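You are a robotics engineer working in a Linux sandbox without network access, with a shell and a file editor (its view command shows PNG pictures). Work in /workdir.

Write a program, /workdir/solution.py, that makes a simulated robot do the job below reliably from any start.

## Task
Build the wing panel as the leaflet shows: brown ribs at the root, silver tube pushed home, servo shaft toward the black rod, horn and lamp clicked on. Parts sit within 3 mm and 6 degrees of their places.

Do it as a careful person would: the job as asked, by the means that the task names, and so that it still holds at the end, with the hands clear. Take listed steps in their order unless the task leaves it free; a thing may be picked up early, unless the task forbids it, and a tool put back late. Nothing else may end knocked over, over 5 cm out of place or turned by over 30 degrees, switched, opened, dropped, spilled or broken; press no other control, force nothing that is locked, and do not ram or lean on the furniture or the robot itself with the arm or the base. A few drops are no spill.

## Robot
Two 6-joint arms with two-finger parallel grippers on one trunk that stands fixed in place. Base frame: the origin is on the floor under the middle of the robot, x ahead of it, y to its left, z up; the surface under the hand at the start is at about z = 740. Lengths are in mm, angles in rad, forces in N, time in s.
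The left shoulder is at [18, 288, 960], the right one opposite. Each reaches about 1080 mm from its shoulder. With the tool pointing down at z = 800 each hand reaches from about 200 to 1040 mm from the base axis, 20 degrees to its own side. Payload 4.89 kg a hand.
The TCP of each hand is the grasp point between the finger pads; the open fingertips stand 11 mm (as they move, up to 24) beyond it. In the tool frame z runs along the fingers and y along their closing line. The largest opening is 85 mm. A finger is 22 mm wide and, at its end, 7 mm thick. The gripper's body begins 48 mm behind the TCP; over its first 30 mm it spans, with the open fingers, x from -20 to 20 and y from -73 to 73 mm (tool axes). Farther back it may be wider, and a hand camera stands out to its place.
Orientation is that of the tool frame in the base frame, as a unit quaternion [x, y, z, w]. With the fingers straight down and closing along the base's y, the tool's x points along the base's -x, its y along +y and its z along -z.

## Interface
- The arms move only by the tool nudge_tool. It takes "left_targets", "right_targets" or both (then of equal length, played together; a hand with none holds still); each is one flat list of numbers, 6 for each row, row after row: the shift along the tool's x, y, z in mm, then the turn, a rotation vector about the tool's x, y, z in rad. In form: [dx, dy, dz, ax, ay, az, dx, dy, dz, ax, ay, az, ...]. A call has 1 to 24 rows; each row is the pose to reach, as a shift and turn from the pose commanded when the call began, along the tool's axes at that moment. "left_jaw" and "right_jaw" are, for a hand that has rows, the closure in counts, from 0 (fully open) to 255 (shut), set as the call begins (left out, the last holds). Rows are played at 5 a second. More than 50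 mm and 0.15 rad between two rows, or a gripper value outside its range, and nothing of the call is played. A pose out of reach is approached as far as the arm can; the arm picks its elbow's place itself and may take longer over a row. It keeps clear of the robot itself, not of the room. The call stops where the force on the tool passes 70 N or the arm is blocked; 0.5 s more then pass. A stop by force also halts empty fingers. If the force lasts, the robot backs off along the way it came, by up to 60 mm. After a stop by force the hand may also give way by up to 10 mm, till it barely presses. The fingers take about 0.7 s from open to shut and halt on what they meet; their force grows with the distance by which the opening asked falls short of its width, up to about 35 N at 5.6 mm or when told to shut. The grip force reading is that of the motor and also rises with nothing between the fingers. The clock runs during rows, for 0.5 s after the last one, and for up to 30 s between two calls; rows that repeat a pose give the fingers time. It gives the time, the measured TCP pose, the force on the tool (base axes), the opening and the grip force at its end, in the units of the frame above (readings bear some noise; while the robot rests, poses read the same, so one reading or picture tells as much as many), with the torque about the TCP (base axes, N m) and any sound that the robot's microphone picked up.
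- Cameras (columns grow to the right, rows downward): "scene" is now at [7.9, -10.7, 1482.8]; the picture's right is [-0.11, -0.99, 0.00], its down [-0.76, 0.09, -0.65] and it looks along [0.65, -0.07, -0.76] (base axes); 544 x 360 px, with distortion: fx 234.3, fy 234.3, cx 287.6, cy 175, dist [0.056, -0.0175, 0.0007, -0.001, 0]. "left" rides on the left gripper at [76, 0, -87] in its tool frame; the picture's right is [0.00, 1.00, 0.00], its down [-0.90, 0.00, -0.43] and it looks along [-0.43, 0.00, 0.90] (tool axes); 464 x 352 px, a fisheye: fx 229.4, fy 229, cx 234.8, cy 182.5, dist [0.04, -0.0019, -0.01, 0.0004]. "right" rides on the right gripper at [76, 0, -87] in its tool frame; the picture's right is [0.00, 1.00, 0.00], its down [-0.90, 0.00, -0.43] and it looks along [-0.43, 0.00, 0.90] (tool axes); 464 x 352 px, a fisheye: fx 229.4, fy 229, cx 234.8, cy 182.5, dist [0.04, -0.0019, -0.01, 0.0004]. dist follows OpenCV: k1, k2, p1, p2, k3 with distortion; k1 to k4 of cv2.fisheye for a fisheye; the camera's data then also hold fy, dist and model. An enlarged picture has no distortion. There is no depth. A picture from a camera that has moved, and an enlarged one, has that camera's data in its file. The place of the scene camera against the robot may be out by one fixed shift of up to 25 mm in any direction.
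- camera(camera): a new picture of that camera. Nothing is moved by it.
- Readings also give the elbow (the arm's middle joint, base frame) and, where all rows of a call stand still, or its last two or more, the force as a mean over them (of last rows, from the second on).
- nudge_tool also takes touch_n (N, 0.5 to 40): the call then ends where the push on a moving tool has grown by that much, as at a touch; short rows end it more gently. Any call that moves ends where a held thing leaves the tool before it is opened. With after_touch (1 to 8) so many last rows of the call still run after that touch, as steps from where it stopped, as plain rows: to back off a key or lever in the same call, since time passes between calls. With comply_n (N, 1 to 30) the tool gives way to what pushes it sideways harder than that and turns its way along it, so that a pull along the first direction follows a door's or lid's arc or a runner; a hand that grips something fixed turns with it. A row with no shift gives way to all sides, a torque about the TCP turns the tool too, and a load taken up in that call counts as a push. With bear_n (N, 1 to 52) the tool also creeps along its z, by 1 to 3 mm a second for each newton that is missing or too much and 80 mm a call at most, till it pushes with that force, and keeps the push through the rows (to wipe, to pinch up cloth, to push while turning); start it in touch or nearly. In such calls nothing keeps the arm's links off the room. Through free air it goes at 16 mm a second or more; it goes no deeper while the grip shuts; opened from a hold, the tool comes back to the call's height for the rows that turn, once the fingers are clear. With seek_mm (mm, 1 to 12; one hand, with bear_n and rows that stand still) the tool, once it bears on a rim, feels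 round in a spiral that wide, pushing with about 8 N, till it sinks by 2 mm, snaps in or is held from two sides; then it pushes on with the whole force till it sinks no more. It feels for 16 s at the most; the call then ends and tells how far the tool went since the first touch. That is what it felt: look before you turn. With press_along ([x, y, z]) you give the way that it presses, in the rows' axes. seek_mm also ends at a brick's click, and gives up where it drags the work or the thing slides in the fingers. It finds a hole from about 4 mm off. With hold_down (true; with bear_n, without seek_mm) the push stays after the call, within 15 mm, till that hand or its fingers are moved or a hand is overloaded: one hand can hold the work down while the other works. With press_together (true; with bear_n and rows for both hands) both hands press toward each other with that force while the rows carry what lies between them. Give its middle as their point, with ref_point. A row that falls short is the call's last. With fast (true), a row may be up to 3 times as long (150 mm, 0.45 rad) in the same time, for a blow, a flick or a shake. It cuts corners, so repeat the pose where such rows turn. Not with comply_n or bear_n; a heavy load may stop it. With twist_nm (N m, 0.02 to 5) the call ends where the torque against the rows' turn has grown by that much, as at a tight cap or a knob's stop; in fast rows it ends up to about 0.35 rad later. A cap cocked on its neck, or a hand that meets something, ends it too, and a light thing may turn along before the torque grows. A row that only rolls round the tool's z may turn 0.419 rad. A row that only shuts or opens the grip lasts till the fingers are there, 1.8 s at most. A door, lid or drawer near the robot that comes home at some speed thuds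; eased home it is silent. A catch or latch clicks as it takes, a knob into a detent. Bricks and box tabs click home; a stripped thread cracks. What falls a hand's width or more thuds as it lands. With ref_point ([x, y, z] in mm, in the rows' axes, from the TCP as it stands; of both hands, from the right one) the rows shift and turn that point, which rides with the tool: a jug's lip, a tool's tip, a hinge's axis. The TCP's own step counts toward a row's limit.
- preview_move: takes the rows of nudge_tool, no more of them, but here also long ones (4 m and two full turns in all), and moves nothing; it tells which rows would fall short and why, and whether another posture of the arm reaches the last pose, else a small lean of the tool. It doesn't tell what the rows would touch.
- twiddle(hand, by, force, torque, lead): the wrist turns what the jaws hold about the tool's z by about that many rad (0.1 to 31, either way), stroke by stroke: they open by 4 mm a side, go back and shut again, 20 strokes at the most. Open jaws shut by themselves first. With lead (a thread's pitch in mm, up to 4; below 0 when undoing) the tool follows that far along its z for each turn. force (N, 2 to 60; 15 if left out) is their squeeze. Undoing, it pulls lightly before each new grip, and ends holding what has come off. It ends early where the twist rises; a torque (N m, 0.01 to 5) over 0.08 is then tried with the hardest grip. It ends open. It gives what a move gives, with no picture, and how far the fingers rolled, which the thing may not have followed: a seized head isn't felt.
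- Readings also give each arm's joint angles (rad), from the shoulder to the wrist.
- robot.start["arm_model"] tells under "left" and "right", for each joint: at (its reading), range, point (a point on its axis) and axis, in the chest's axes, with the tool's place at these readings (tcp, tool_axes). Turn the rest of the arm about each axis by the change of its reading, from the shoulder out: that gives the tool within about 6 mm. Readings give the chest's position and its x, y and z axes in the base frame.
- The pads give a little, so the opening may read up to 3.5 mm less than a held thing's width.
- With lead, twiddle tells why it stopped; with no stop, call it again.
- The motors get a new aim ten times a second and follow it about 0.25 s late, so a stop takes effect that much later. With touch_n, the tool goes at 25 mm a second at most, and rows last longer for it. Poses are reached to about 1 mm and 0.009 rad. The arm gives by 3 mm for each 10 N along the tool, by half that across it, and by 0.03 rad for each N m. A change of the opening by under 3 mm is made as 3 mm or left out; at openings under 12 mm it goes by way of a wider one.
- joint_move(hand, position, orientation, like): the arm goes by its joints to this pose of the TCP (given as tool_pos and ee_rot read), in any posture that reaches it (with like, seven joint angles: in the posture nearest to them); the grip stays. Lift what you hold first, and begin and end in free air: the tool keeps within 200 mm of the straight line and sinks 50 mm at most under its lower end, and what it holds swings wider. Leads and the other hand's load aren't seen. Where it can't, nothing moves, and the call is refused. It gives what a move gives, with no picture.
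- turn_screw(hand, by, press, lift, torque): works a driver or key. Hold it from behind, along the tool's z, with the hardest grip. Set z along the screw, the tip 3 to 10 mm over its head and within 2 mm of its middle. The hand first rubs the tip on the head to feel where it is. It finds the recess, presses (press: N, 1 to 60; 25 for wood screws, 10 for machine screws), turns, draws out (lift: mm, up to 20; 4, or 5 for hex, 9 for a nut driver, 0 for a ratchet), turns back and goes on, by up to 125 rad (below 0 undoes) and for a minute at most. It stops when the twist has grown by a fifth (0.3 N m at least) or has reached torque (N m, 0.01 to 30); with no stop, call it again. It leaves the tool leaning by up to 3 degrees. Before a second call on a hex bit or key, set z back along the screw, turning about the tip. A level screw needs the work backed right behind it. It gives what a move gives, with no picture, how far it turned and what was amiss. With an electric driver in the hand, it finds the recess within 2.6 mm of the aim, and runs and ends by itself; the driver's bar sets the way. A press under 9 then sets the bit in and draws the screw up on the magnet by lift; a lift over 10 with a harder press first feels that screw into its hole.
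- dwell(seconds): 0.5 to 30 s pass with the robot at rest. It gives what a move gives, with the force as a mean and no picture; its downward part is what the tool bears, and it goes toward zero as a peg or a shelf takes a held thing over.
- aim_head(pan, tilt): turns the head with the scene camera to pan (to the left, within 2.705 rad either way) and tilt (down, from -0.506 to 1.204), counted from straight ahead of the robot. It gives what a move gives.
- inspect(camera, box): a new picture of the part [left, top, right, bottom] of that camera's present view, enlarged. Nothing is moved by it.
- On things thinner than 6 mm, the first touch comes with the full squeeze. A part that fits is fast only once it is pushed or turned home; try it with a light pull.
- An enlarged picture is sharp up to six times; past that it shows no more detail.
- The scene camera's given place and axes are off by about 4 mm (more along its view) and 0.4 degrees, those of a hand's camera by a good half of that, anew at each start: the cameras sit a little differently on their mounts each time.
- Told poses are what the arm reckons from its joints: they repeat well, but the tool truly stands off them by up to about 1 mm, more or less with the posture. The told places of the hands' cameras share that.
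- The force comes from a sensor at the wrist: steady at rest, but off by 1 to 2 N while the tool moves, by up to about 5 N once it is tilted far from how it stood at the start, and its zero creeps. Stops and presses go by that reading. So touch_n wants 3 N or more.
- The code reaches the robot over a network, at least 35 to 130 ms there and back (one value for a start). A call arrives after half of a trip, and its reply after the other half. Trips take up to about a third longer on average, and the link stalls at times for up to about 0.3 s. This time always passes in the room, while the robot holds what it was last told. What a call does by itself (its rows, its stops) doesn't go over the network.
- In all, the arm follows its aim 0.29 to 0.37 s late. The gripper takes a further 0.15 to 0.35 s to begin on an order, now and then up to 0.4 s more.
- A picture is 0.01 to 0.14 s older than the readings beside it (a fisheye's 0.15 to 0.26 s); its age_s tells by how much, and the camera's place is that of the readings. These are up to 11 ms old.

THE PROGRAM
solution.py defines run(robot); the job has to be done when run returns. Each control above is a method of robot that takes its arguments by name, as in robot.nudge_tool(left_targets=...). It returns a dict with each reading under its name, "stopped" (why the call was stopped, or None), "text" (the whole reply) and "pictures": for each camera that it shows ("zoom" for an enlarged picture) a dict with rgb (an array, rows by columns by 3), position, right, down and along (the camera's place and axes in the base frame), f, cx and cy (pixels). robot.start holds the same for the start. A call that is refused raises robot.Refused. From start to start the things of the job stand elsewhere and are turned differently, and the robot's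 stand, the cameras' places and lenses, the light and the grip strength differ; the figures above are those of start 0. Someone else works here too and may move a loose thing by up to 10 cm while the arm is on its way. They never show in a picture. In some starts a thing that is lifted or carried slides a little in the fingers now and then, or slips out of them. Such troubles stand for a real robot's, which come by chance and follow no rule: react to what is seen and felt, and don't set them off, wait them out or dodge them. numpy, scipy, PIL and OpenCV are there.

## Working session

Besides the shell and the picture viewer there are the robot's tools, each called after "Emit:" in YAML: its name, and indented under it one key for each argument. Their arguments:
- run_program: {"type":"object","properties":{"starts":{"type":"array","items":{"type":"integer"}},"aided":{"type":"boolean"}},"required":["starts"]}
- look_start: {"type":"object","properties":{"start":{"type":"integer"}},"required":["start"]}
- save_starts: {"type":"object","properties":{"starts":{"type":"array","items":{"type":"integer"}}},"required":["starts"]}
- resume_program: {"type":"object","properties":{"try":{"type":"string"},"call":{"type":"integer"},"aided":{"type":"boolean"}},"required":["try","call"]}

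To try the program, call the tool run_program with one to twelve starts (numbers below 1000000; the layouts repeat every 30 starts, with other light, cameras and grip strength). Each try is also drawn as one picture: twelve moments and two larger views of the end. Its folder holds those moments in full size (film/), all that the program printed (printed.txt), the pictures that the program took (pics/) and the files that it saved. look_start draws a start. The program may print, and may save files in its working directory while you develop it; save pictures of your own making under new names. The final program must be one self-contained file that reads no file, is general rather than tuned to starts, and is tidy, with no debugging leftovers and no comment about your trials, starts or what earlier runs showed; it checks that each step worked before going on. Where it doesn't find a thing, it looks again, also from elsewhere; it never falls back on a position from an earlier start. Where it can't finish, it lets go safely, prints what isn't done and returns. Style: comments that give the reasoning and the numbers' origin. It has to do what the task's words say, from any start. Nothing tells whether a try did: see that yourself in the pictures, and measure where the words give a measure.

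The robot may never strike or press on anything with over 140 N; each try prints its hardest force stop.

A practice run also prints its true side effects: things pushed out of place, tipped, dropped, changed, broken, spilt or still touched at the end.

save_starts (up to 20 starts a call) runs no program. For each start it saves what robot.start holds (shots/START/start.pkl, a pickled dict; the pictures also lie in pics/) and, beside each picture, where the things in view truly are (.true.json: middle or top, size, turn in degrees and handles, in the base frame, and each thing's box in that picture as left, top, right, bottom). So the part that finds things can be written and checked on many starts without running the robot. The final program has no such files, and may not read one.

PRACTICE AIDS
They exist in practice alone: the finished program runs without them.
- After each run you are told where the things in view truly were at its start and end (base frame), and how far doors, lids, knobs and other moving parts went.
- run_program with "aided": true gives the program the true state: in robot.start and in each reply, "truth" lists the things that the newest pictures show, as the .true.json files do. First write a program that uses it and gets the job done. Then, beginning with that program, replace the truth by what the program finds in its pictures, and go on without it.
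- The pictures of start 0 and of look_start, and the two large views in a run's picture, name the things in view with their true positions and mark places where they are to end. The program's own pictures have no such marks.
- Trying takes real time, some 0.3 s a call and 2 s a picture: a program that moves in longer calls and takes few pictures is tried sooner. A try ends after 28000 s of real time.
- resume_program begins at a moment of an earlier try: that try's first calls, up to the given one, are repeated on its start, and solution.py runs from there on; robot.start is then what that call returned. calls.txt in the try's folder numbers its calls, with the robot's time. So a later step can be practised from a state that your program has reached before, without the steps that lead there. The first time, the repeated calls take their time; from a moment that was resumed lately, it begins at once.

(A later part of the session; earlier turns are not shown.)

```bash
cd /workdir && cat dev/src/20_models.py dev/src/30_vision.py
```

```text
# ------------------------------------------------------------------------------------------------ models
# All sizes were measured on close pictures of the kit; the places come from the leaflet's view from above.
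# A part's frame has x along its length, y across it (the way the fingers close) and z up.

TABLE = 740.0                                   # height of the table in the base frame
SLOTS = (0, -45, -90, -135, -180, -250, -290)   # y of the rib slots, from the root
TIP_SLOT = -337
SADDLES = (-22, -158, -310)                     # y of the spar saddles and of the trailing edge's rests
BED = 30.0                                      # height of the combs, saddles and rests


def jig_solids():
    def post(middle, inner, outer, foot, top):
        side = math.copysign(1, inner)
        return [(middle + inner, foot), (middle + outer, foot), (middle + outer, top),
                (middle + inner + 1.4 * side, top), (middle + inner, top - 2.6)]

    solids = [box((-66, 144), (-372, 35), (0, 11.1)), prism_x(post(0, 12, 18, 11.1, 37.3), (-8, 8))]
    for xs in ((-26, -14), (74, 86)):
        solids.append(box(xs, (-354.3, 16), (11.1, BED)))
        for side in (1, -1):
            solids += [prism_x(post(y, 2.3 * side, 8.4 * side, BED, 39.4), xs) for y in SLOTS]
            solids.append(prism_x(post(TIP_SLOT, 11.35 * side, 17.3 * side, BED, 39.4), xs))
    for y in SADDLES:
        ys = (y - 6, y + 6)
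        solids += [box((-12, 12), ys, (11.1, BED)), box((108, 142), ys, (11.1, BED)),
                   prism_y(post(0, 135.3, 142, BED, 36.3), ys)]
        solids += [prism_y(post(0, 5.25 * side, 12 * side, BED, 36), ys) for side in (1, -1)]
    return solids


# The aerofoil of ribs and tip as (distance from the nose, height), and its notches as (from, to, floor).
FOIL_TOP = ((0, 9.2), (1.8, 13), (5, 16.6), (9.4, 19.4), (18.5, 22.9), (25, 25), (40, 27.3), (53.5, 28),
            (66.5, 28), (80, 27), (95, 25), (113.4, 21.3), (126.5, 18.7), (170, 6.4))
FOIL_BOTTOM = ((0, 9.2), (1.8, 5.7), (6, 3.2), (14, 1.2), (25, 0.3), (40, 0), (170, 0))
NOTCHES = ((10.7, 17.3, 15.2), (54.7, 65.3, 22), (114.7, 125.3, 14.3))
CHAMFER = 1.2


def foil_slice(start, end, floor=None, roof=None):
    """The outline of the aerofoil between two distances from the nose, with x from mid-chord."""
    stops = sorted({start, end, *(c for c, _ in FOIL_TOP + FOIL_BOTTOM if start < c < end)})
    lower = [(c - 85, np.interp(c, *zip(*FOIL_BOTTOM)) if roof is None else roof) for c in stops]
    if floor is not None:
        return lower + [(start - 85, floor), (end - 85, floor)]
    inner = (start + CHAMFER * (start > 0), end - CHAMFER * (end < 170))
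    tops = [*inner, *(c for c in stops if inner[0] < c < inner[1])]
    return (lower + [(c - 85, np.interp(c, *zip(*FOIL_TOP))) for c in tops]
            + [(c - 85, np.interp(c, *zip(*FOIL_TOP)) - 2) for c in (start, end) if 0 < c < 170])


def foil_solids(ys):
    bounds = [0, *(c for notch in NOTCHES for c in notch[:2]), 170]
    outlines = [foil_slice(start, end) for start, end in zip(bounds[::2], bounds[1::2])]
    # The main spar's notch has a twin from below, for the lower spar.
    outlines += [foil_slice(*notch, roof=6.2 if notch is NOTCHES[1] else None) for notch in NOTCHES]
    return [prism_y(outline, ys) for outline in outlines]


def tip_solids():
    whole = np.array(foil_slice(0, 170))
    outer = np.vstack([prism_y(whole, (-3.2,)), prism_y(whole * (1, 0.86), (-11,))])
    return foil_solids((-3.2, 11)) + [outer, lathe(((7.3, 22), (7.3, 28.1)), -0.8, 2),
                                      lathe(((1.9, 28.1), (1.9, 32.5), (1.1, 34.2)), -0.8, 2, 12)]


def mount_solids():
    solids = [box((-33, -21.1), (-11.6, 11.6), (12.4, 14.7)), box((24.4, 33), (-11.6, 11.6), (4.7, 7.1))]
    for side in (1, -1):
        solids += [box((19.4 * side, 24.4 * side), (-11.6, 11.6), (0, 12.4)),
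                   box((-19.4, 19.4), (7.2 * side, 11.6 * side), (0, 12.4)),
                   box((14.4 * side, 19.4 * side), (-7.2, 7.2), (0, 10.3))]
    return solids


SHAFT = -7.15   # x of the shaft on the servo
JIG = Shape(jig_solids(), 3.0)
COMBS = Shape(JIG.solids[1:], 3.0)   # the jig's blue parts
SPAR = Shape([box((-175, 175), (-5, 5), (0, 6))])
RIB = Shape(foil_solids((-2, 2)), 1.3)
TIP = Shape(tip_solids())
STRIP = Shape([prism_x(((-12.5, 0), (12.5, 0), (12.5, 2), (-12.5, 6.3)), (-168, 168))])
ROD = Shape([lathe(((3, -175), (3, 175)))[:, (2, 0, 1)] + (0, 0, 3)], 3.0)
TUBE = Shape([lathe(((2.5, -92.5), (4, -89.2), (4, 89.2), (2.5, 92.5)))[:, (2, 0, 1)] + (0, 0, 4)])
MOUNT = Shape(mount_solids(), 1.5)
SERVO = Shape([box((-14, 14), (-6.65, 6.65), (0, 25.6)), box((-19.4, 19.4), (-6.65, 6.65), (18.6, 20.3)),
               lathe(((6.44, 25.6), (6.44, 29.6)), SHAFT), lathe(((2.6, 25.6), (2.6, 28.9)), 1.3, 0, 16),
               lathe(((2.44, 29.6), (2.44, 33.2), (1.7, 34.4)), SHAFT, 0, 16)], 1.0)
HORN = Shape([lathe(((5.5, 0), (5.5, 9))), box((4, 22), (-3, 3), (6.9, 8.9))], 1.0)
LAMP = Shape([lathe(((6.5, 0), (6.5, 10), (5.3, 12.5), (3.2, 15), (1, 16)))], 1.0)

# What the parts come in, and the leaflet, which leans back by 30 degrees from its foot at x = 0.
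RACK = Shape([box((-57, 66), (-105, 105), (0, 5))], 3.0)
RACK_SLOTS = [frame(0, y, 5) for y in range(90, -91, -30)]
FULL_RACK = Shape(RACK.solids + [carry(slot, solid) for slot in RACK_SLOTS for solid in RIB.solids], 3.0)
SPAR_TRAY = Shape([box((-104, 104), (-50, 50), (0, 4))]
                  + [box((x - 4, x + 4), (-50, 50), (4, 18)) for x in (-100, 100)], 4.0)
LONG_TRAY = Shape([box((-74, 74), (-52, 60), (0, 4))]
                  + [box((x - 5, x + 5), (-52, 60), (4, 18)) for x in (-69, 69)], 4.0)
TRAY_HEIGHT = 14.0
LEAFLET = Shape([prism_y(((0, 2), (150, 262), (200, 0), (3, 0)), (-212, 212))], 6.0)
LEAFLET_FOOT = Shape([box((0, 50), (-212, 212), (0, 2))], 6.0)


@dataclass(frozen=True)
class Kind:
    """What there is to know about one sort of part."""
    name: str
    shape: Shape
    colour: str
    width: float        # across the faces that the fingers take
    grips: tuple        # (x, z) of the fingertips' middle on the part, the better ones first
    turns: int = 1      # in how many ways, turned about z, it is the same part
    shelf: float = 0.0  # the height at which it is laid out


# The long parts are taken where the fingers later pass between ribs, saddles and rests; the tube by the end
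# that stays outside the wing; the servo above the mount's rim.
SPRUCE_SPAR = Kind('spar', SPAR, 'spruce', 10, ((6.5, -1.5), (51.5, 2), (-51, 2)), 2, TRAY_HEIGHT)
BROWN_RIB = Kind('brown rib', RIB, 'brown', 4, ((0, 10), (-8, 10), (8, 10)), 1, 5.0)
BALSA_RIB = Kind('balsa rib', RIB, 'balsa', 4, BROWN_RIB.grips, 1, 5.0)
WING_TIP = Kind('wing tip', TIP, 'white', 22, ((0, 8), (-10, 8), (10, 8)))
EDGE_STRIP = Kind('trailing edge', STRIP, 'balsa', 25, ((-44.5, -2), (46, -2)), 1, TRAY_HEIGHT)
CARBON_ROD = Kind('black rod', ROD, 'black', 6, ((6.5, -1), (51.5, -1), (-51, -1)), 2, TRAY_HEIGHT)
SILVER_TUBE = Kind('silver tube', TUBE, 'silver', 8, ((87, 1), (-87, 1)), 2, TRAY_HEIGHT)
SERVO_MOUNT = Kind('servo mount', MOUNT, 'orange', 23.2, ((0, 3), (-8, 3), (8, 3)))
AILERON_SERVO = Kind('servo', SERVO, 'grey', 13.3, ((-3, 21.5), (-7, 21.5), (3, 21.5)))
SERVO_HORN = Kind('horn', HORN, 'white', 11, ((0, 1.8), (4, 1.8), (-4, 1.8), (7, 1.8), (-7, 1.8)))
RED_LAMP = Kind('lamp', LAMP, 'red', 13, ((0, 2), (5, 2), (-5, 2)), 12)


# ------------------------------------------------------------------------------------------------ vision

# Colours are judged against the green mat, which cancels the light and the camera's cast. Each has ranges of
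# warmth log(R/B), greenness log(G/sqrt(RB)) and lightness log(mean/mat's mean), with the mat set to MAT.
MAT = np.array([70.0, 105.0, 86.0], np.float32)
COLOURS = {
    'mat': ((-0.3, -0.05), (0.2, 0.45), (-0.6, 0.5)),
    'blue': ((-1.4, -0.3), (-0.3, 0.08), (-0.8, 1.0)),
    'spruce': ((0.45, 0.85), (0.07, 0.17), (-0.4, 0.8)),
    'balsa': ((0.2, 0.48), (0.02, 0.11), (-0.35, 0.9)),
    'brown': ((0.45, 1.1), (-0.03, 0.08), (-1.0, 0.45)),
    'wood': ((0.2, 1.1), (-0.03, 0.11), (-1.0, 0.9)),
    'white': ((-0.08, 0.07), (-0.06, 0.05), (0.45, 2.0)),
    'silver': ((-0.08, 0.14), (-0.05, 0.09), (-0.1, 2.0)),
    'paper': ((0.0, 0.2), (-0.04, 0.06), (0.3, 2.0)),
    'black': ((-0.2, 0.2), (-0.1, 0.1), (-3.0, -0.6)),
    'grey': ((-0.1, 0.08), (-0.02, 0.12), (-0.9, 0.2)),
    'orange': ((0.95, 1.6), (-0.1, 0.1), (-0.8, 0.7)),
    'red': ((0.6, 1.8), (-0.9, -0.28), (-1.0, 0.6)),
}
COLOUR_BLUR = (0.08, 0.05, 0.2)    # how gradually the three ranges end


def mat_colour(rgb):
    """The mat's colour in a picture, or None if it hardly shows."""
    flat = rgb[::3, ::3].reshape(-1, 3).astype(np.float32)
    red, green, blue = np.log(flat + 8).T
    mat = (green - red > 0.3) & (green - blue > 0.08) & (flat[:, 1] > 45)
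    return np.median(flat[mat], axis=0) if mat.mean() > 0.03 else None


class Picture:
    """An enlarged, so undistorted, picture. Its pose is the camera's: x to the right, y down, z ahead."""

    def __init__(self, rgb, focal, centre, pose, mat):
        self.rgb, self.focal, self.centre, self.pose = rgb, focal, np.array(centre), pose
        self.soft = cv2.GaussianBlur(rgb.astype(np.float32), (0, 0), 0.8)
        red, green, blue = cv2.split(np.log(self.soft * (MAT / mat) + 8))
        self.tones = (red - blue, green - (red + blue) / 2, (red + green + blue) / 3 - np.log(MAT + 8).mean())
        self.blockers = []      # (shape, pose, margin) of what stands in the way
        self.stacks = {}
        self.open = np.ones(rgb.shape[:2], np.float32)      # where a search may look

    def layers(self, colour):
        """The picture with a fourth layer, from 0 to 1: how well each pixel has that colour."""
        if colour not in self.stacks:
            miss = sum((np.maximum(np.maximum(low - tone, tone - high), 0) / blur) ** 2
                       for tone, (low, high), blur in zip(self.tones, COLOURS[colour], COLOUR_BLUR))
            self.stacks[colour] = np.dstack([self.soft, np.exp(-miss).astype(np.float32)])
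        return self.stacks[colour]

    def keep_to_table(self):
        """Closes floor, walls and the table's dark edge to a search: all that is outside the mat's outline."""
        mat = cv2.morphologyEx((self.layers('mat')[..., 3] > 0.7).astype(np.uint8), cv2.MORPH_OPEN, np.ones((5, 5)))
        if mat.any():
            self.open[:] = 0
            cv2.fillConvexPoly(self.open, cv2.convexHull(cv2.findNonZero(mat)), 1)

    def cover(self, shape, pose):
        """Closes what a known thing takes up to a search."""
        for solid in shape.solids:
            outline = cv2.convexHull(self.pixels(solid, pose).clip(-9999, 9999).round().astype(np.int32))
            cv2.fillConvexPoly(self.open, outline, 0)
            cv2.polylines(self.open, [outline], True, 0, 2)

    @property
    def eye(self):
        return self.pose[:3, 3]

    def pixels(self, points, pose=np.eye(4)):
        """Where points, given in a frame with that pose (or those poses), lie in the picture."""
        seen = carry(inv(self.pose) @ pose, points)
        return self.centre + self.focal * seen[..., :2] / np.maximum(seen[..., 2:], 1.0)

    def ground(self, pixels, height):
        """The points at that height which lie behind the pixels."""
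        rays = np.c_[(np.atleast_2d(pixels) - self.centre) / self.focal, np.ones(len(np.atleast_2d(pixels)))]
        rays = rays @ self.pose[:3, :3].T
        return self.eye + rays * (height - self.eye[2]) / np.minimum(rays[:, 2:], -0.05)

    def holds(self, pixels):
        return ((pixels > 3) & (pixels < np.array(self.rgb.shape[1::-1]) - 4)).all(-1)

    def scale(self, points):
        """Pixels per mm at the points."""
        return self.focal / np.maximum((points - self.eye) @ self.pose[:3, 2], 1.0)


def sample(image, pixels):
    pixels = pixels.astype(np.float32)
    return cv2.remap(image, pixels[..., 0], pixels[..., 1], cv2.INTER_LINEAR, borderMode=cv2.BORDER_REPLICATE)


class Edges:
    """The edges of a posed shape that a picture should show."""

    def __init__(self, picture, shape, pose, blockers=(), most=700):
        self.picture = picture
        eye = carry(inv(pose), picture.eye)
        view = unit(eye - shape.points)
        a, b = (view * shape.face_a).sum(1), (view * shape.face_b).sum(1)
        crease = (a > 0) & (b > 0) & ((shape.face_a * shape.face_b).sum(1) < 0.8)
        index = np.flatnonzero(((a * b < 0) | crease) & picture.holds(picture.pixels(shape.points, pose)))
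        index = index[~shape.hides(shape.points[index], eye, -0.05)]
        for other, where, margin in (*picture.blockers, *blockers):
            index = index[~other.hides(carry(inv(where) @ pose, shape.points[index]),
                                       carry(inv(where), picture.eye), margin)]
        # Thinning by weight spares the short edges.
        total = np.cumsum(shape.weight[index])
        self.weight = shape.weight[index]
        if len(index) > most:
            keep, count = np.unique(np.searchsorted(total, (np.arange(most) + 0.5) / most * total[-1]),
                                    return_counts=True)
            index, self.weight = index[keep], count * total[-1] / most
        self.points, self.outline = shape.points[index], ~crease[index]
        at = picture.pixels(self.points, pose)
        self.along = unit(picture.pixels(self.points + 0.2 * shape.along[index], pose) - at)
        self.out = self.along[:, ::-1] * (-1, 1)
        outward = picture.pixels(self.points + 0.2 * (shape.face_a + shape.face_b)[index], pose) - at
        self.out *= np.where((self.out * outward).sum(1) < 0, -1, 1)[:, None]
        self.scale = picture.scale(carry(pose, self.points))

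    def __len__(self):
        return len(self.points)

    def score(self, poses, gap, colour):
        """For each pose, the share of the edges that have a step across them and the colour on their inside."""
        at = self.picture.pixels(self.points, poses)
        step = self.out * np.maximum(gap * self.scale, 1.2)[:, None]
        image = self.picture.layers(colour)
        inner, outer = sample(image, at - step), sample(image, at + step)
        change = ((inner[..., :3] - outer[..., :3]) ** 2).sum(-1)
        sharp = change / (change + 18.0 ** 2)
        fits = np.where(self.outline, sharp * (0.15 + 0.85 * inner[..., 3]) * (1 - 0.4 * outer[..., 3]),
                        (0.5 + 0.5 * sharp) * (0.1 + 0.5 * (inner[..., 3] * outer[..., 3])))
        return (fits * self.picture.holds(at)) @ self.weight

    def match(self, pose, reach):
        """Looks across each edge, up to the reach in mm, for a step; gives its pixel and how much it counts."""
        at = self.picture.pixels(self.points, pose)
        span = np.maximum(reach * self.scale, 2.0)
        count = int(min(24, max(5, 2 * span.max())))
        offsets = np.linspace(-1, 1, 2 * count + 1) * span[:, None]
        line = at[:, None] + offsets[..., None] * self.out[:, None]
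        across = 0.7 * self.out[:, None]
        slope = norm(sum(sample(self.picture.soft, line + across + k * self.along[:, None])
                         - sample(self.picture.soft, line - across + k * self.along[:, None])
                         for k in (-1.5, 0, 1.5)), axis=2) / 3
        left, middle, right = slope[:, :-2], slope[:, 1:-1], slope[:, 2:]
        peaks = middle * ((middle >= left) & (middle > right))
        best = np.argmax(peaks * np.exp(-(offsets[:, 1:-1] / span[:, None]) ** 2), axis=1)
        a, b, c, peak, offset = (v[np.arange(len(best)), best] for v in (left, middle, right, peaks, offsets[:, 1:]))
        offset = offset + 0.5 * (a - c) / np.minimum(a - 2 * b + c, -1e-6) * span / count * (peak > 0)
        return at + offset[:, None] * self.out, peak ** 2 / (peak ** 2 + 6.0 ** 2) * (peak > 2.5)


def search(pictures, shape, colour, pose, spread, blockers=(), tries=700):
    """The best scoring pose within the spread (six half-widths in the shape's axes), by narrowing random draws."""
    sets = [e for e in (Edges(p, shape, pose, blockers, 200) for p in pictures) if len(e)]
    if not sets:
        return pose
    random = np.random.default_rng(0)
    spread = np.array(spread, float)
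    lever = np.r_[1, 1, 1, np.sqrt(np.roll(shape.corners.var(0), 1) + np.roll(shape.corners.var(0), 2))]
    draws = random.uniform(-1, 1, (2 * tries, 6)) * spread
    for gap in (1.6, 1.2, 0.8, 0.5):
        scores = sum(e.score(pose @ twist(draws), gap, colour) for e in sets)
        best = draws[np.argsort(-scores)[:12]]
        width = np.minimum(np.maximum(0.6 * gap / lever, 0.5 * best.std(0)), 0.5 * spread)
        draws = np.vstack([best, best[random.integers(0, 12, tries)] + random.normal(size=(tries, 6)) * width])
    return pose @ twist(best[0])


def solve(residuals, prior, sigma, weights, tolerance):
    """Robust Gauss-Newton: the step that brings the residuals (in pixels) to zero, held by a prior."""
    step = np.zeros(len(sigma))
    base = residuals(step)
    jacobian = np.array([(residuals(1e-5 * e) - base) / 1e-5 for e in np.eye(len(sigma))]).T
    for _ in range(5):
        w = weights / (1 + ((base + jacobian @ step) / tolerance) ** 2) ** 2
        information = jacobian.T @ (jacobian * w[:, None]) + np.diag(1 / np.square(sigma))
        step = np.linalg.solve(information, -jacobian.T @ (w * base) - prior / np.square(sigma))
    return step


REACHES = (1.5, 0.8, 0.5)   # mm: how far each round of a fit looks for its edges


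def refine(pictures, shape, pose, sigma, prior=None, blockers=(), reaches=REACHES):
    """Fits the shape's edges to the pictures; sigma says how far each freedom may stray from the prior pose."""
    prior = pose if prior is None else prior
    sets = [e for e in (Edges(p, shape, pose, blockers) for p in pictures) if len(e)]
    for reach in reaches if sets else ():
        found = [e.match(pose, reach) for e in sets]

        def residuals(step):
            moved = pose @ twist(step)
            return np.concatenate([((e.picture.pixels(e.points, moved) - at) * e.out).sum(1)
                                   for e, (at, _) in zip(sets, found)])

        weights = np.concatenate([e.weight * trust for e, (_, trust) in zip(sets, found)])
        tolerance = np.concatenate([np.maximum(0.6 * reach * e.scale, 1.0) for e in sets])
        pose = pose @ twist(solve(residuals, untwist(inv(prior) @ pose), np.array(sigma), weights, tolerance))
    return pose


def support(pictures, shape, colour, pose, blockers=()):
    """How well the pictures bear the pose out, from 0 to about 0.8."""
    sets = [e for e in (Edges(p, shape, pose, blockers) for p in pictures) if len(e)]
    return sum(e.score(pose[None], 0.5, colour)[0] for e in sets) / (sum(e.weight.sum() for e in sets) + 3.0)


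def sightings(picture, shape, colour, region, rest=np.eye(4), most=4, swing=None):
    """Poses at which the shape, resting as given, may lie in the region ((x0, x1), (y0, y1)); best first.

    The picture is laid flat at the shape's height, and the shape's outline from above is slid and turned over it.
    Long outlines look the same after half a turn, so they are turned by no more than that."""
    rest = frame(*-carry(rest, shape.middle)[:2]) @ rest
    solids = [carry(rest, solid) for solid in shape.solids]
    corners = np.vstack(solids)
    height = 0.35 * corners[:, 2].min() + 0.65 * corners[:, 2].max()
    radius = norm(corners[:, :2], axis=1).max()
    cell = 2.5 if radius > 50 else 1.5
    swing = swing or (math.pi / 2 if radius > 25 else math.pi)
    xs, ys = (np.arange(low - radius, high + radius, cell) for low, high in region)
    at = picture.pixels(np.dstack([*np.meshgrid(xs, ys), np.full((len(ys), len(xs)), height)]))
    flat = sample(picture.layers(colour)[..., 3] * picture.open, at) * picture.holds(at)
    half = int(radius / cell) + 5
    best, best_yaw = np.zeros_like(flat), np.zeros_like(flat)
    for yaw in np.arange(-swing, swing, min(0.3, 4.5 / radius)):
        mask = np.zeros((2 * half + 1,) * 2, np.uint8)
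        for solid in solids:
            outline = (carry(frame(yaw=yaw), solid)[:, :2] / cell + half) * 16
            cv2.fillConvexPoly(mask, cv2.convexHull(outline.astype(np.int32)), 1, cv2.LINE_4, 4)
        ring = cv2.dilate(mask, np.ones((7, 7))) - cv2.dilate(mask, np.ones((3, 3)))
        fit = cv2.filter2D(flat, -1, (mask / mask.sum() - ring / ring.sum()).astype(np.float32),
                           borderType=cv2.BORDER_CONSTANT)
        best_yaw[fit > best] = yaw
        best = np.maximum(best, fit)
    best *= np.outer(abs(ys - np.mean(region[1])) < np.ptp(region[1]) / 2,
                     abs(xs - np.mean(region[0])) < np.ptp(region[0]) / 2)
    poses = []
    while len(poses) < most and best.max() > 0.12:
        row, column = np.unravel_index(best.argmax(), best.shape)
        place = frame(xs[column], ys[row], 0, best_yaw[row, column])
        poses.append(place @ rest)
        taken = cv2.convexHull(((carry(place, corners)[:, :2] - (xs[0], ys[0])) / cell).astype(np.int32))
        cv2.fillConvexPoly(best, taken, 0)
        cv2.polylines(best, [taken], True, 0, 7)
    return poses
```

```bash
cd /workdir && cat dev/src/40_robot.py
```

```text
# ------------------------------------------------------------------------------------------------- robot

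DOWN = np.diag([-1.0, 1.0, -1.0, 1.0])      # fingers down, closing along y, camera toward the robot
FINGERTIP = 24.0                            # how far nearly shut fingers reach beyond the TCP
JAW_WIDTHS = ((0, 255), (8.8, 230), (15, 210), (25.2, 180), (38.8, 140), (58.4, 80), (85.2, 0))   # (mm, counts)
ROW_SHIFT, ROW_TURN, ROWS = 45.0, 0.135, 24     # a little under the limits of a row, and the rows of a call


class Trouble(Exception):
    """A step didn't work out."""


class Dropped(Trouble):
    """The thing that was held is gone."""


class Link:
    """The robot, with its latest readings."""

    def __init__(self, robot):
        self.robot, self.reply = robot, robot.start

    def call(self, control, **arguments):
        try:
            reply = getattr(self.robot, control)(**arguments)
        except self.robot.Refused as refusal:
            raise Trouble(f'{control} was refused: {refusal}') from refusal
        self.reply = {**self.reply, **reply}
        return reply


def camera_pose(data):
    pose = frame(*data['position'])
    pose[:3, :3] = Rotation.from_matrix(np.c_[data['right'], data['down'], data['along']]).as_matrix()
    return pose


class Camera:
    """A camera that gives enlarged pictures, posed in the jig's frame."""

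    def __init__(self, link, name):
        self.link, self.name = link, name
        self.data = link.robot.start['pictures'][name]
        self.size = np.array(np.shape(self.data['rgb'])[1::-1])
        self.jig = frame(z=TABLE)       # the jig in the base frame, as it appears to this camera
        self.mount = np.eye(4)          # how the camera truly sits against its told pose
        self.mat = MAT

    def raw_pixels(self, slopes):
        """Where rays with these slopes (x/z, y/z) lie in the distorted picture; the leading terms will do."""
        radius, k = norm(slopes, axis=1, keepdims=True) + 1e-9, self.data['dist']
        angle = np.arctan(radius) if self.data['model'] == 'fisheye' else np.minimum(radius, 1.4)
        bent = angle * (1 + k[0] * angle ** 2 + k[1] * angle ** 4)
        return (self.data['cx'], self.data['cy']) + self.data['f'] * slopes / radius * bent

    def enlarge(self, slopes, aspect):
        """An enlarged picture that takes in those rays, as far as the camera sees them."""
        at = self.raw_pixels(slopes).clip(0, self.size)
        shape = np.array([aspect, 1.0])
        # Past six times an enlarged picture shows no more, and a very wide one wastes its pixels on the corners.
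        size = np.clip((np.ptp(at, axis=0) / shape).max(), self.size[0] / 6 / aspect + 1, 250) * shape
        corner = ((at.min(0) + at.max(0) - size) / 2).clip(0, self.size - size - 1)
        reply = self.link.call('inspect', camera=self.name, box=[int(v) for v in (*corner, *(corner + size))])
        return reply['pictures']['zoom']

    def picture(self, rgb, focal, centre, told):
        mat = mat_colour(rgb)
        self.mat = self.mat if mat is None else mat
        picture = Picture(rgb, focal, centre, inv(self.jig) @ told @ self.mount, self.mat)
        picture.told = told
        return picture

    def slopes(self, points, told):
        seen = carry(inv(inv(self.jig) @ told @ self.mount), points)
        return seen[:, :2] / np.maximum(seen[:, 2:], 1.0)

    def shoot(self, points, told, aspect):
        zoom = self.enlarge(self.slopes(points, told), aspect)
        return self.picture(np.asarray(zoom['rgb']), zoom['f'], (zoom['cx'], zoom['cy']), camera_pose(zoom))


class Head(Camera):
    TILE = np.array([0.56, 0.36])   # slopes spanned by one tile of a panorama: about a pixel per mm on the table

    def __init__(self, link):
        super().__init__(link, 'scene')
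        self.told = camera_pose(self.data)

    def aim(self, point):
        x, y, z = carry(self.jig, point) - self.told[:3, 3]
        self.link.call('aim_head', pan=math.atan2(y, x), tilt=math.atan2(-z, math.hypot(x, y)))
        self.told = camera_pose(self.link.call('camera', camera=self.name)['pictures'][self.name])

    def look(self, points):
        return self.shoot(points, self.told, self.size[0] / self.size[1])

    def panorama(self, points):
        """One sharp picture of a wide area. Its tiles share eye and axes, so they join by scale and shift alone."""
        slopes = self.slopes(points, self.told)
        low, span = slopes.min(0), np.ptp(slopes, axis=0)
        counts = np.ceil(span / (0.94 * self.TILE)).astype(int)
        focal = self.size[0] / self.TILE[0]
        size = (span * focal).astype(int)
        total, weights = np.zeros((size[1], size[0], 3), np.float32), np.zeros((size[1], size[0], 1), np.float32)
        for cell in np.ndindex(*counts):
            middle = low + (np.array(cell) + 0.5) * span / counts
            zoom = self.enlarge(middle + 0.53 * span / counts * [(-1, -1), (-1, 1), (1, -1), (1, 1)],
                                self.size[0] / self.size[1])
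            rgb, scale = np.asarray(zoom['rgb'], np.float32), focal / zoom['f']
            placing = np.c_[scale * np.eye(2), -low * focal - scale * np.array([zoom['cx'], zoom['cy']])]
            weight = cv2.warpAffine(np.pad(np.ones(np.array(rgb.shape[:2]) - 4), 2), placing, size)[..., None]
            total += weight * cv2.warpAffine(rgb, placing, size, flags=cv2.INTER_CUBIC)
            weights += weight
        rgb = (total / np.maximum(weights, 1e-6)).clip(0, 255).astype(np.uint8)
        return self.picture(rgb, focal, -low * focal, camera_pose(zoom))


@lru_cache(None)
def gripper(width, with_camera=True):
    """The gripper at that opening, in the tool's frame: body, camera, pads, their links and knuckles."""
    half = width / 2
    tip = FINGERTIP + 0.2 - 57 + math.sqrt(57 ** 2 - (half - 6.3) ** 2)     # the fingers swing on 57 mm links
    solids = [box((-38, 38), (-42, 42), (-150, -70))] + [box((38, 98), (-24, 24), (-125, -72))] * with_camera
    for side in (1, -1):
        link = ((half + 7.5, tip - 6), (half + 16.5, tip - 16), (half + 20, tip - 40), (half + 7.5, tip - 40))
        knuckle = ((half + 2, tip - 38), (half + 24, tip - 38), (max(half + 31, 58), -62), (max(half + 31, 58), -78),
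                   (8, -78))
        solids += [box((-11, 11), (half * side, (half + 7.5) * side), (tip - 38, tip)),
                   prism_x(np.array(link) * (side, 1), (-8, 8)), prism_x(np.array(knuckle) * (side, 1), (-20, 20))]
    return Shape(solids, 4.0)


def swing_and_yaw(tool):
    """Splits the tool's orientation into its lean from upright (a level rotation vector) and its yaw."""
    axis = np.cross(-UP, tool[:3, 2])
    swing = unit(axis) * math.atan2(norm(axis), -tool[2, 2])
    upright = turn(*-swing) @ tool @ DOWN
    return swing, math.atan2(upright[1, 0], upright[0, 0])


class Arm(Camera):
    """An arm with its gripper and camera. Its poses are the TCP's, in the jig's frame."""

    def __init__(self, link, name):
        super().__init__(link, name)
        self.side = 1 if name == 'left' else -1
        self.camera_in_tool = inv(self.told) @ camera_pose(self.data)
        # The arm waits high and to its own side, out of the head's view and the other arm's way.
        self.parking = frame(480, 620 * self.side, 1080, 0.3 * self.side) @ DOWN
        self.held = None        # the thing in the fingers
        self.grip = None        # the tool's pose in that thing's frame

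    def reading(self, name):
        return self.link.reply[f'{self.name}_{name}']

    @property
    def told(self):
        pose = frame(*self.reading('tool_pos'))
        pose[:3, :3] = Rotation.from_quat(self.reading('ee_rot')).as_matrix()
        return pose

    @property
    def tool(self):
        return inv(self.jig) @ self.told

    @property
    def width(self):
        return self.reading('width')

    @property
    def body(self):
        """The gripper as something that blocks a view."""
        return gripper(round(max(self.width, 0)), False), self.tool, 0.8

    def posture(self, tool):
        """How many mm of reach are to spare at that pose, and the heading of the arm's plane.

        From the arm's model: the shoulder's axes cross at (60, 420, 960), the wrist is 242 mm behind the TCP and
        133 mm beside the arm's plane, a 100 mm link leads to it, and the two long links span 817 mm."""
        pose = self.jig @ tool
        wrist = pose[:3, 3] - 242 * pose[:3, 2] - (60, 420 * self.side, 960)
        heading = math.atan2(wrist[1], wrist[0]) + self.side * math.asin(133 / max(norm(wrist[:2]), 133))
        ahead = np.array([math.cos(heading), math.sin(heading), 0])
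        end = wrist - 100 * unit(np.cross(pose[:3, 2], np.cross(UP, ahead)))
        return 817 - math.hypot(end @ ahead, end[2]), heading

    def roll(self, tool):
        """The last joint's angle at that pose, near enough."""
        return wrap(swing_and_yaw(self.jig @ tool)[1] - self.posture(tool)[1])

    def reaches(self, tool):
        return self.posture(tool)[0] > 6 and abs(self.roll(tool)) < 2.8

    def pulled_in(self, tool):
        """The pose, shifted toward the shoulder as far as the reach calls for."""
        while self.posture(tool)[0] < 8:
            heading = self.posture(tool)[1]
            tool = frame(-5 * math.cos(heading), -5 * math.sin(heading)) @ tool
        return tool

    def path(self, start, goal, step=ROW_SHIFT):
        """Poses a row apart on the straight way, turning the way round that the last joint allows."""
        ends = []
        for pose in (start, goal):
            swing, yaw = swing_and_yaw(pose)
            heading = self.posture(pose)[1]
            ends.append(np.r_[pose[:3, 3], swing, heading + wrap(yaw - heading)])
        change = ends[1] - ends[0]
        count = max(1, math.ceil(max(norm(change[:3]) / step, (norm(change[3:6]) + abs(change[6])) / ROW_TURN)))
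        return [twist(v[:6]) @ frame(yaw=v[6]) @ DOWN for v in np.linspace(*ends, count + 1)[1:]]

    def play(self, poses, opening=None, **options):
        """One call. Its rows count from the measured pose, so that whatever the arm lags is made up for."""
        here = inv(self.tool)
        options[f'{self.name}_targets'] = [float(v) for pose in poses for v in untwist(here @ pose)]
        if opening is not None:
            options[f'{self.name}_jaw'] = int(np.interp(opening, *zip(*JAW_WIDTHS)))
        return self.link.call('nudge_tool', **options)

    def follow(self, poses, opening=None, **options):
        """Plays the poses and comes to rest at the last; tells whether something stopped the arm on the way."""
        poses = poses + poses[-1:]
        for first in range(0, len(poses), ROWS - 2):
            stopped = self.play(poses[first:first + ROWS - 2], opening, **options)['stopped']
            if self.held and opening is None and ('left the tool' in (stopped or '') or self.width < 1.5):
                raise Dropped(f'the {self.held.kind.name} slipped out of the fingers')
            if stopped:
                return True
        return False

    def move(self, goal, opening=None):
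        """Goes through free air to the goal."""
        if self.follow(self.path(self.tool, goal), opening):
            raise Trouble(f'the {self.name} arm was stopped: {self.link.reply["stopped"]}')
        if norm((self.tool - goal)[:3, 3]) > 12:
            raise Trouble(f'the {self.name} arm fell short')

    def settle(self, goal, lever=50.0):
        """Goes to the goal, and corrects until a point that far from the TCP is within a quarter mm."""
        for _ in range(4):
            error = untwist(inv(goal) @ self.tool)
            if norm(error[:2]) + lever * norm(error[3:]) < 0.25 and abs(error[2]) < 1:
                return
            self.move(goal)

    def feel(self, goal, force, step):
        """Goes to the goal by steps of that length, unless it meets that force first; tells whether it did."""
        return self.follow(self.path(self.tool, goal, step), touch_n=force)

    def set_fingers(self, opening):
        self.play([self.tool], opening)
        self.play([self.tool])

    def look(self, points):
        picture = self.shoot(points, self.told @ self.camera_in_tool, 1.0)
        picture.blockers.append(self.body)
        return picture
```

```bash
cd /workdir && cat dev/src/50_job.py
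```

```text
# ------------------------------------------------------------------------------------------------- bench

WORK_AREA = ((-290, 320), (-800, 480))      # where the kit may lie, round the jig
FREE = 1e3                                  # a sigma that leaves a freedom to the pictures
RESTING = (FREE, FREE, 0.3, 0.004, 0.004, FREE)     # sigmas for a thing that stands on a known level
SEEN = 0.3                                  # the support from which a fit counts; chance gives under 0.2


def around(shape, pose, margin):
    """The corners of a box round the posed shape, to aim a camera at."""
    return carry(pose, box(*zip(shape.low - margin, shape.high + margin)))


def recognise(pictures, shape, colour, guess, blockers):
    """(support, pose) of a shape that rests about at the guess.

    A small outline tells little about the turn, a long one all but which end is which: each way is tried."""
    x, y, _ = carry(guess, shape.middle)
    ways, swing = (2, 9 / shape.radius) if shape.radius > 30 else (8, 0.4)
    fits = []
    for way in range(ways):
        pose = frame(x, y, 0, way * math.tau / ways) @ frame(-x, -y) @ guess
        pose = search(pictures, shape, colour, pose, (10, 10, 0, 0, 0, swing), blockers, 500)
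        pose = refine(pictures, shape, pose, RESTING, blockers=blockers)
        fits.append((support(pictures, shape, colour, pose, blockers), pose))
    print('     ways', [round(float(f[0]), 2) for f in fits]) if pictures[0].rgb.shape[1] < 600 else 0  #DEV
    return max(fits, key=lambda fit: fit[0])


def raised(pose, height):
    return frame(z=height) @ pose


@dataclass(eq=False)
class Thing:
    shape: Shape
    pose: np.ndarray = None     # None while nobody knows where it is
    kind: Kind = None           # None for what is not a part of the wing
    placed: bool = False


class Bench:
    """The robot's knowledge of what lies where on the table."""

    def __init__(self, robot):
        self.link = Link(robot)
        self.head = Head(self.link)
        self.arms = self.left, self.right = Arm(self.link, 'left'), Arm(self.link, 'right')
        self.jig = Thing(JIG, np.eye(4))
        self.things = [self.jig]
        self.rack = None

    def others(self, *but):
        return [thing for thing in self.things if thing.pose is not None and thing not in but]

    def blockers(self, *but):
        return [(thing.shape, thing.pose, 0.3) for thing in self.others(*but)]

    def room(self, shape, pose, *but, enough=12.0):
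        """The least room between a posed shape and the table or anything on it."""
        room = min(enough, carry(pose, shape.corners)[:, 2].min())
        for thing in self.others(*but):
            room = thing.shape.gap(shape, inv(thing.pose) @ pose, room)
        return room

    def find_jig(self):
        """Finds the jig with the head and makes it the frame of all places."""
        for arm in self.arms:
            self.park(arm)
        for y in (0, 350, -350):
            self.head.aim((700, y, 0))
            region = ((400, 1000), (y - 450, y + 450))
            wide = self.head.look(box(*region, (0,)))
            for guess in sightings(wide, COMBS, 'blue', region, most=2, swing=0.5):
                pose = self.fit_jig(self.head.look(around(JIG, guess, 30)), guess, 30)
                if pose is not None:
                    for camera in (self.head, *self.arms):
                        camera.jig = camera.jig @ pose
                    self.head.aim((-20, -160, 0))
                    return
        raise Trouble('the jig was not found')

    @staticmethod
    def fit_jig(picture, guess, doubt):
        """The jig's pose in a picture that shows most of it, if it is within the doubt of the guess."""
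        x, y, _ = carry(guess, COMBS.middle)
        region = ((x - doubt, x + doubt), (y - doubt, y + doubt))
        for pose in sightings(picture, COMBS, 'blue', region, frame(yaw=untwist(guess)[5]), 1, 0.08):
            pose = search([picture], COMBS, 'blue', pose, (15, 15, 25, 0, 0, 0.03))
            pose = refine([picture], JIG, pose, (FREE, FREE, FREE, 0.002, 0.002, FREE), reaches=(4, 2, 1, 1))
            if support([picture], COMBS, 'blue', pose) > SEEN:
                return pose
        return None

    def calibrate(self, arm):
        """Finds how the camera sits on the gripper and where this arm reckons the jig to be.

        Turning and leaning the hand between the views tells the two apart."""
        y = -170 + 100 * arm.side
        arm.move(frame(70, y, 250) @ DOWN, 20)
        pose = self.fit_jig(arm.look(around(JIG, np.eye(4), 40)), np.eye(4), 45)
        if pose is None:
            raise Trouble(f'the {arm.name} hand does not see the jig')
        arm.jig = arm.jig @ pose
        views = []
        for yaw, lean in ((-1.3, 0.1), (0, -0.35), (0, 0.3), (1.3, 0.1)):
            arm.move(arm.pulled_in(frame(20, y, 125, yaw) @ DOWN @ turn(y=lean) @ frame(x=-45)))
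            picture = arm.look(box((-45, 125), (y - 85, y + 85), (BED,)))
            pose = search([picture], COMBS, 'blue', np.eye(4), (9, 9, 6, 0, 0, 0.012))
            pose = refine([picture], JIG, pose, (5, 5, 5, 0.01, 0.01, 0.01), reaches=(2, 1, 0.5, 0.5))
            if support([picture], COMBS, 'blue', pose) > SEEN:
                views.append((picture, Edges(picture, JIG, pose, most=60).points, pose))
        if len(views) < 3:
            raise Trouble(f'the {arm.name} hand does not see the jig')

        def misfit(v):
            errors = [v / (20, 20, 20, 0.002, 0.002, 0.02, 3, 3, 3, 0.005, 0.005, 0.005)]
            for picture, points, pose in views:
                expected = picture.pose @ inv(twist(v[6:])) @ inv(picture.pose) @ twist(v[:6])
                error = (picture.pixels(points, expected) - picture.pixels(points, pose))
                errors.append((error / picture.scale(points)[:, None]).ravel() / 0.3)
            return np.concatenate(errors)

        solution = least_squares(misfit, np.zeros(12), x_scale=[1, 1, 1, 0.003, 0.003, 0.003] * 2).x
        arm.jig, arm.mount = arm.jig @ twist(solution[:6]), twist(solution[6:])

    def panorama(self):
        """The whole work area as the head sees it with both arms out of the way."""
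        for arm in self.arms:
            self.park(arm)
        picture = self.head.panorama(box(*WORK_AREA, (0,)))
        self.anchor(self.head, [picture], 5.0)
        picture.keep_to_table()
        return picture

    def anchor(self, camera, pictures, doubt=1.0):
        """Takes the error of the camera's told pose out, by what the first picture shows of the jig."""
        blockers = self.blockers(self.jig)
        reaches = (3, 2, 1, 0.5) if doubt > 2 else REACHES
        pose = refine(pictures[:1], JIG, np.eye(4), (doubt, doubt, doubt, 1e-5, 1e-5, 0.004), None, blockers, reaches)
        camera.jig = camera.jig @ pose
        for picture in pictures:
            picture.pose = inv(pose) @ picture.pose
            picture.blockers = [(shape, inv(pose) @ where, margin) for shape, where, margin in picture.blockers]
        if camera in self.arms and camera.held:
            camera.held.pose = camera.tool @ inv(camera.grip)

    def survey(self):
        """Finds the leaflet, the rack and every part, each in what the ones before leave unexplained."""
        picture = self.panorama()

        def add(shape, pose, kind=None):
            self.things.append(Thing(shape, pose, kind))
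            if pose is not None:
                picture.cover(shape, pose)
            return self.things[-1]

        def best(shape, colour, height):
            fits = [recognise([picture], shape, colour, guess, self.blockers())
                    for guess in sightings(picture, shape, colour, WORK_AREA, frame(z=height), 3)]
            seen, pose = max(fits, key=lambda fit: fit[0], default=(0, None))
            return pose if seen > 0.2 else None

        picture.cover(JIG, np.eye(4))
        for foot in sightings(picture, LEAFLET_FOOT, 'paper', ((140, 420), (-500, 200)), most=1, swing=0.6):
            add(LEAFLET, search([picture], LEAFLET, 'paper', foot, (25, 25, 0, 0, 0, 0.05)))
        rack = best(FULL_RACK, 'wood', 0)
        if rack is None:
            raise Trouble('the rack of ribs was not found')
        self.rack = add(RACK, rack)
        paleness = [support([picture], RIB, 'balsa', rack @ slot) for slot in RACK_SLOTS]
        for slot, rank in zip(RACK_SLOTS, np.argsort(np.argsort(paleness))):
            add(RIB, rack @ slot, BROWN_RIB if rank < 3 else BALSA_RIB)
        for kinds, tray in (((SPRUCE_SPAR,) * 3, SPAR_TRAY), ((EDGE_STRIP, CARBON_ROD, SILVER_TUBE), LONG_TRAY)):
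            parts = [add(kind.shape, best(kind.shape, kind.colour, kind.shelf), kind) for kind in kinds]
            if all(part.pose is not None for part in parts):
                # The tray lies under the middle of its parts; the trailing edge shows which way round.
                x, y, _ = np.median([part.pose[:3, 3] for part in parts], axis=0)
                add(tray, frame(x, y, 0, untwist(parts[0].pose)[5]))
        for kind in (WING_TIP, SERVO_MOUNT, RED_LAMP, SERVO_HORN, AILERON_SERVO):
            add(kind.shape, best(kind.shape, kind.colour, 0), kind)

    def park(self, arm):
        goal = inv(arm.jig) @ arm.parking
        if norm((arm.tool - goal)[:3, 3]) > 30:
            arm.move(raised(arm.tool, max(0, 130 - arm.tool[2, 3])))
            arm.move(goal)

    def travel(self, arm, goal, opening=None, room=10.0):
        """Takes the hand, and what it holds, up, across and down to the goal, as low as keeps clear of all."""
        self.park(self.left if arm is self.right else self.right)
        loads = [(gripper(round(max(arm.width, opening or 0))), np.eye(4))]
        loads += [(arm.held.shape, inv(arm.grip))] if arm.held else []
        start = arm.tool

        def clear(legs):
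            poses = [pose for a, b in zip(legs, legs[1:]) for pose in [a] + arm.path(a, b, 20)]
            return all(arm.posture(pose)[0] > 0 and self.room(shape, pose @ offset, arm.held) >= room
                       for pose in poses for shape, offset in loads)

        for height, detour in product(range(50, 280, 15), (False, True)):
            ends = [arm.pulled_in(raised(pose, max(0, height - pose[2, 3]))) for pose in (start, goal)]
            # The detour keeps to the front of the table, where a long part can turn clear of the leaflet.
            legs = [ends[0], *(frame(min(0, -50 - pose[0, 3])) @ pose for pose in ends if detour), ends[1]]
            if clear(legs):
                break
        else:
            raise Trouble(f'there is no clear way for the {arm.name} arm')
        for pose in (*legs, goal):
            if norm(pose - arm.tool) > 2:
                arm.move(pose, opening)
```

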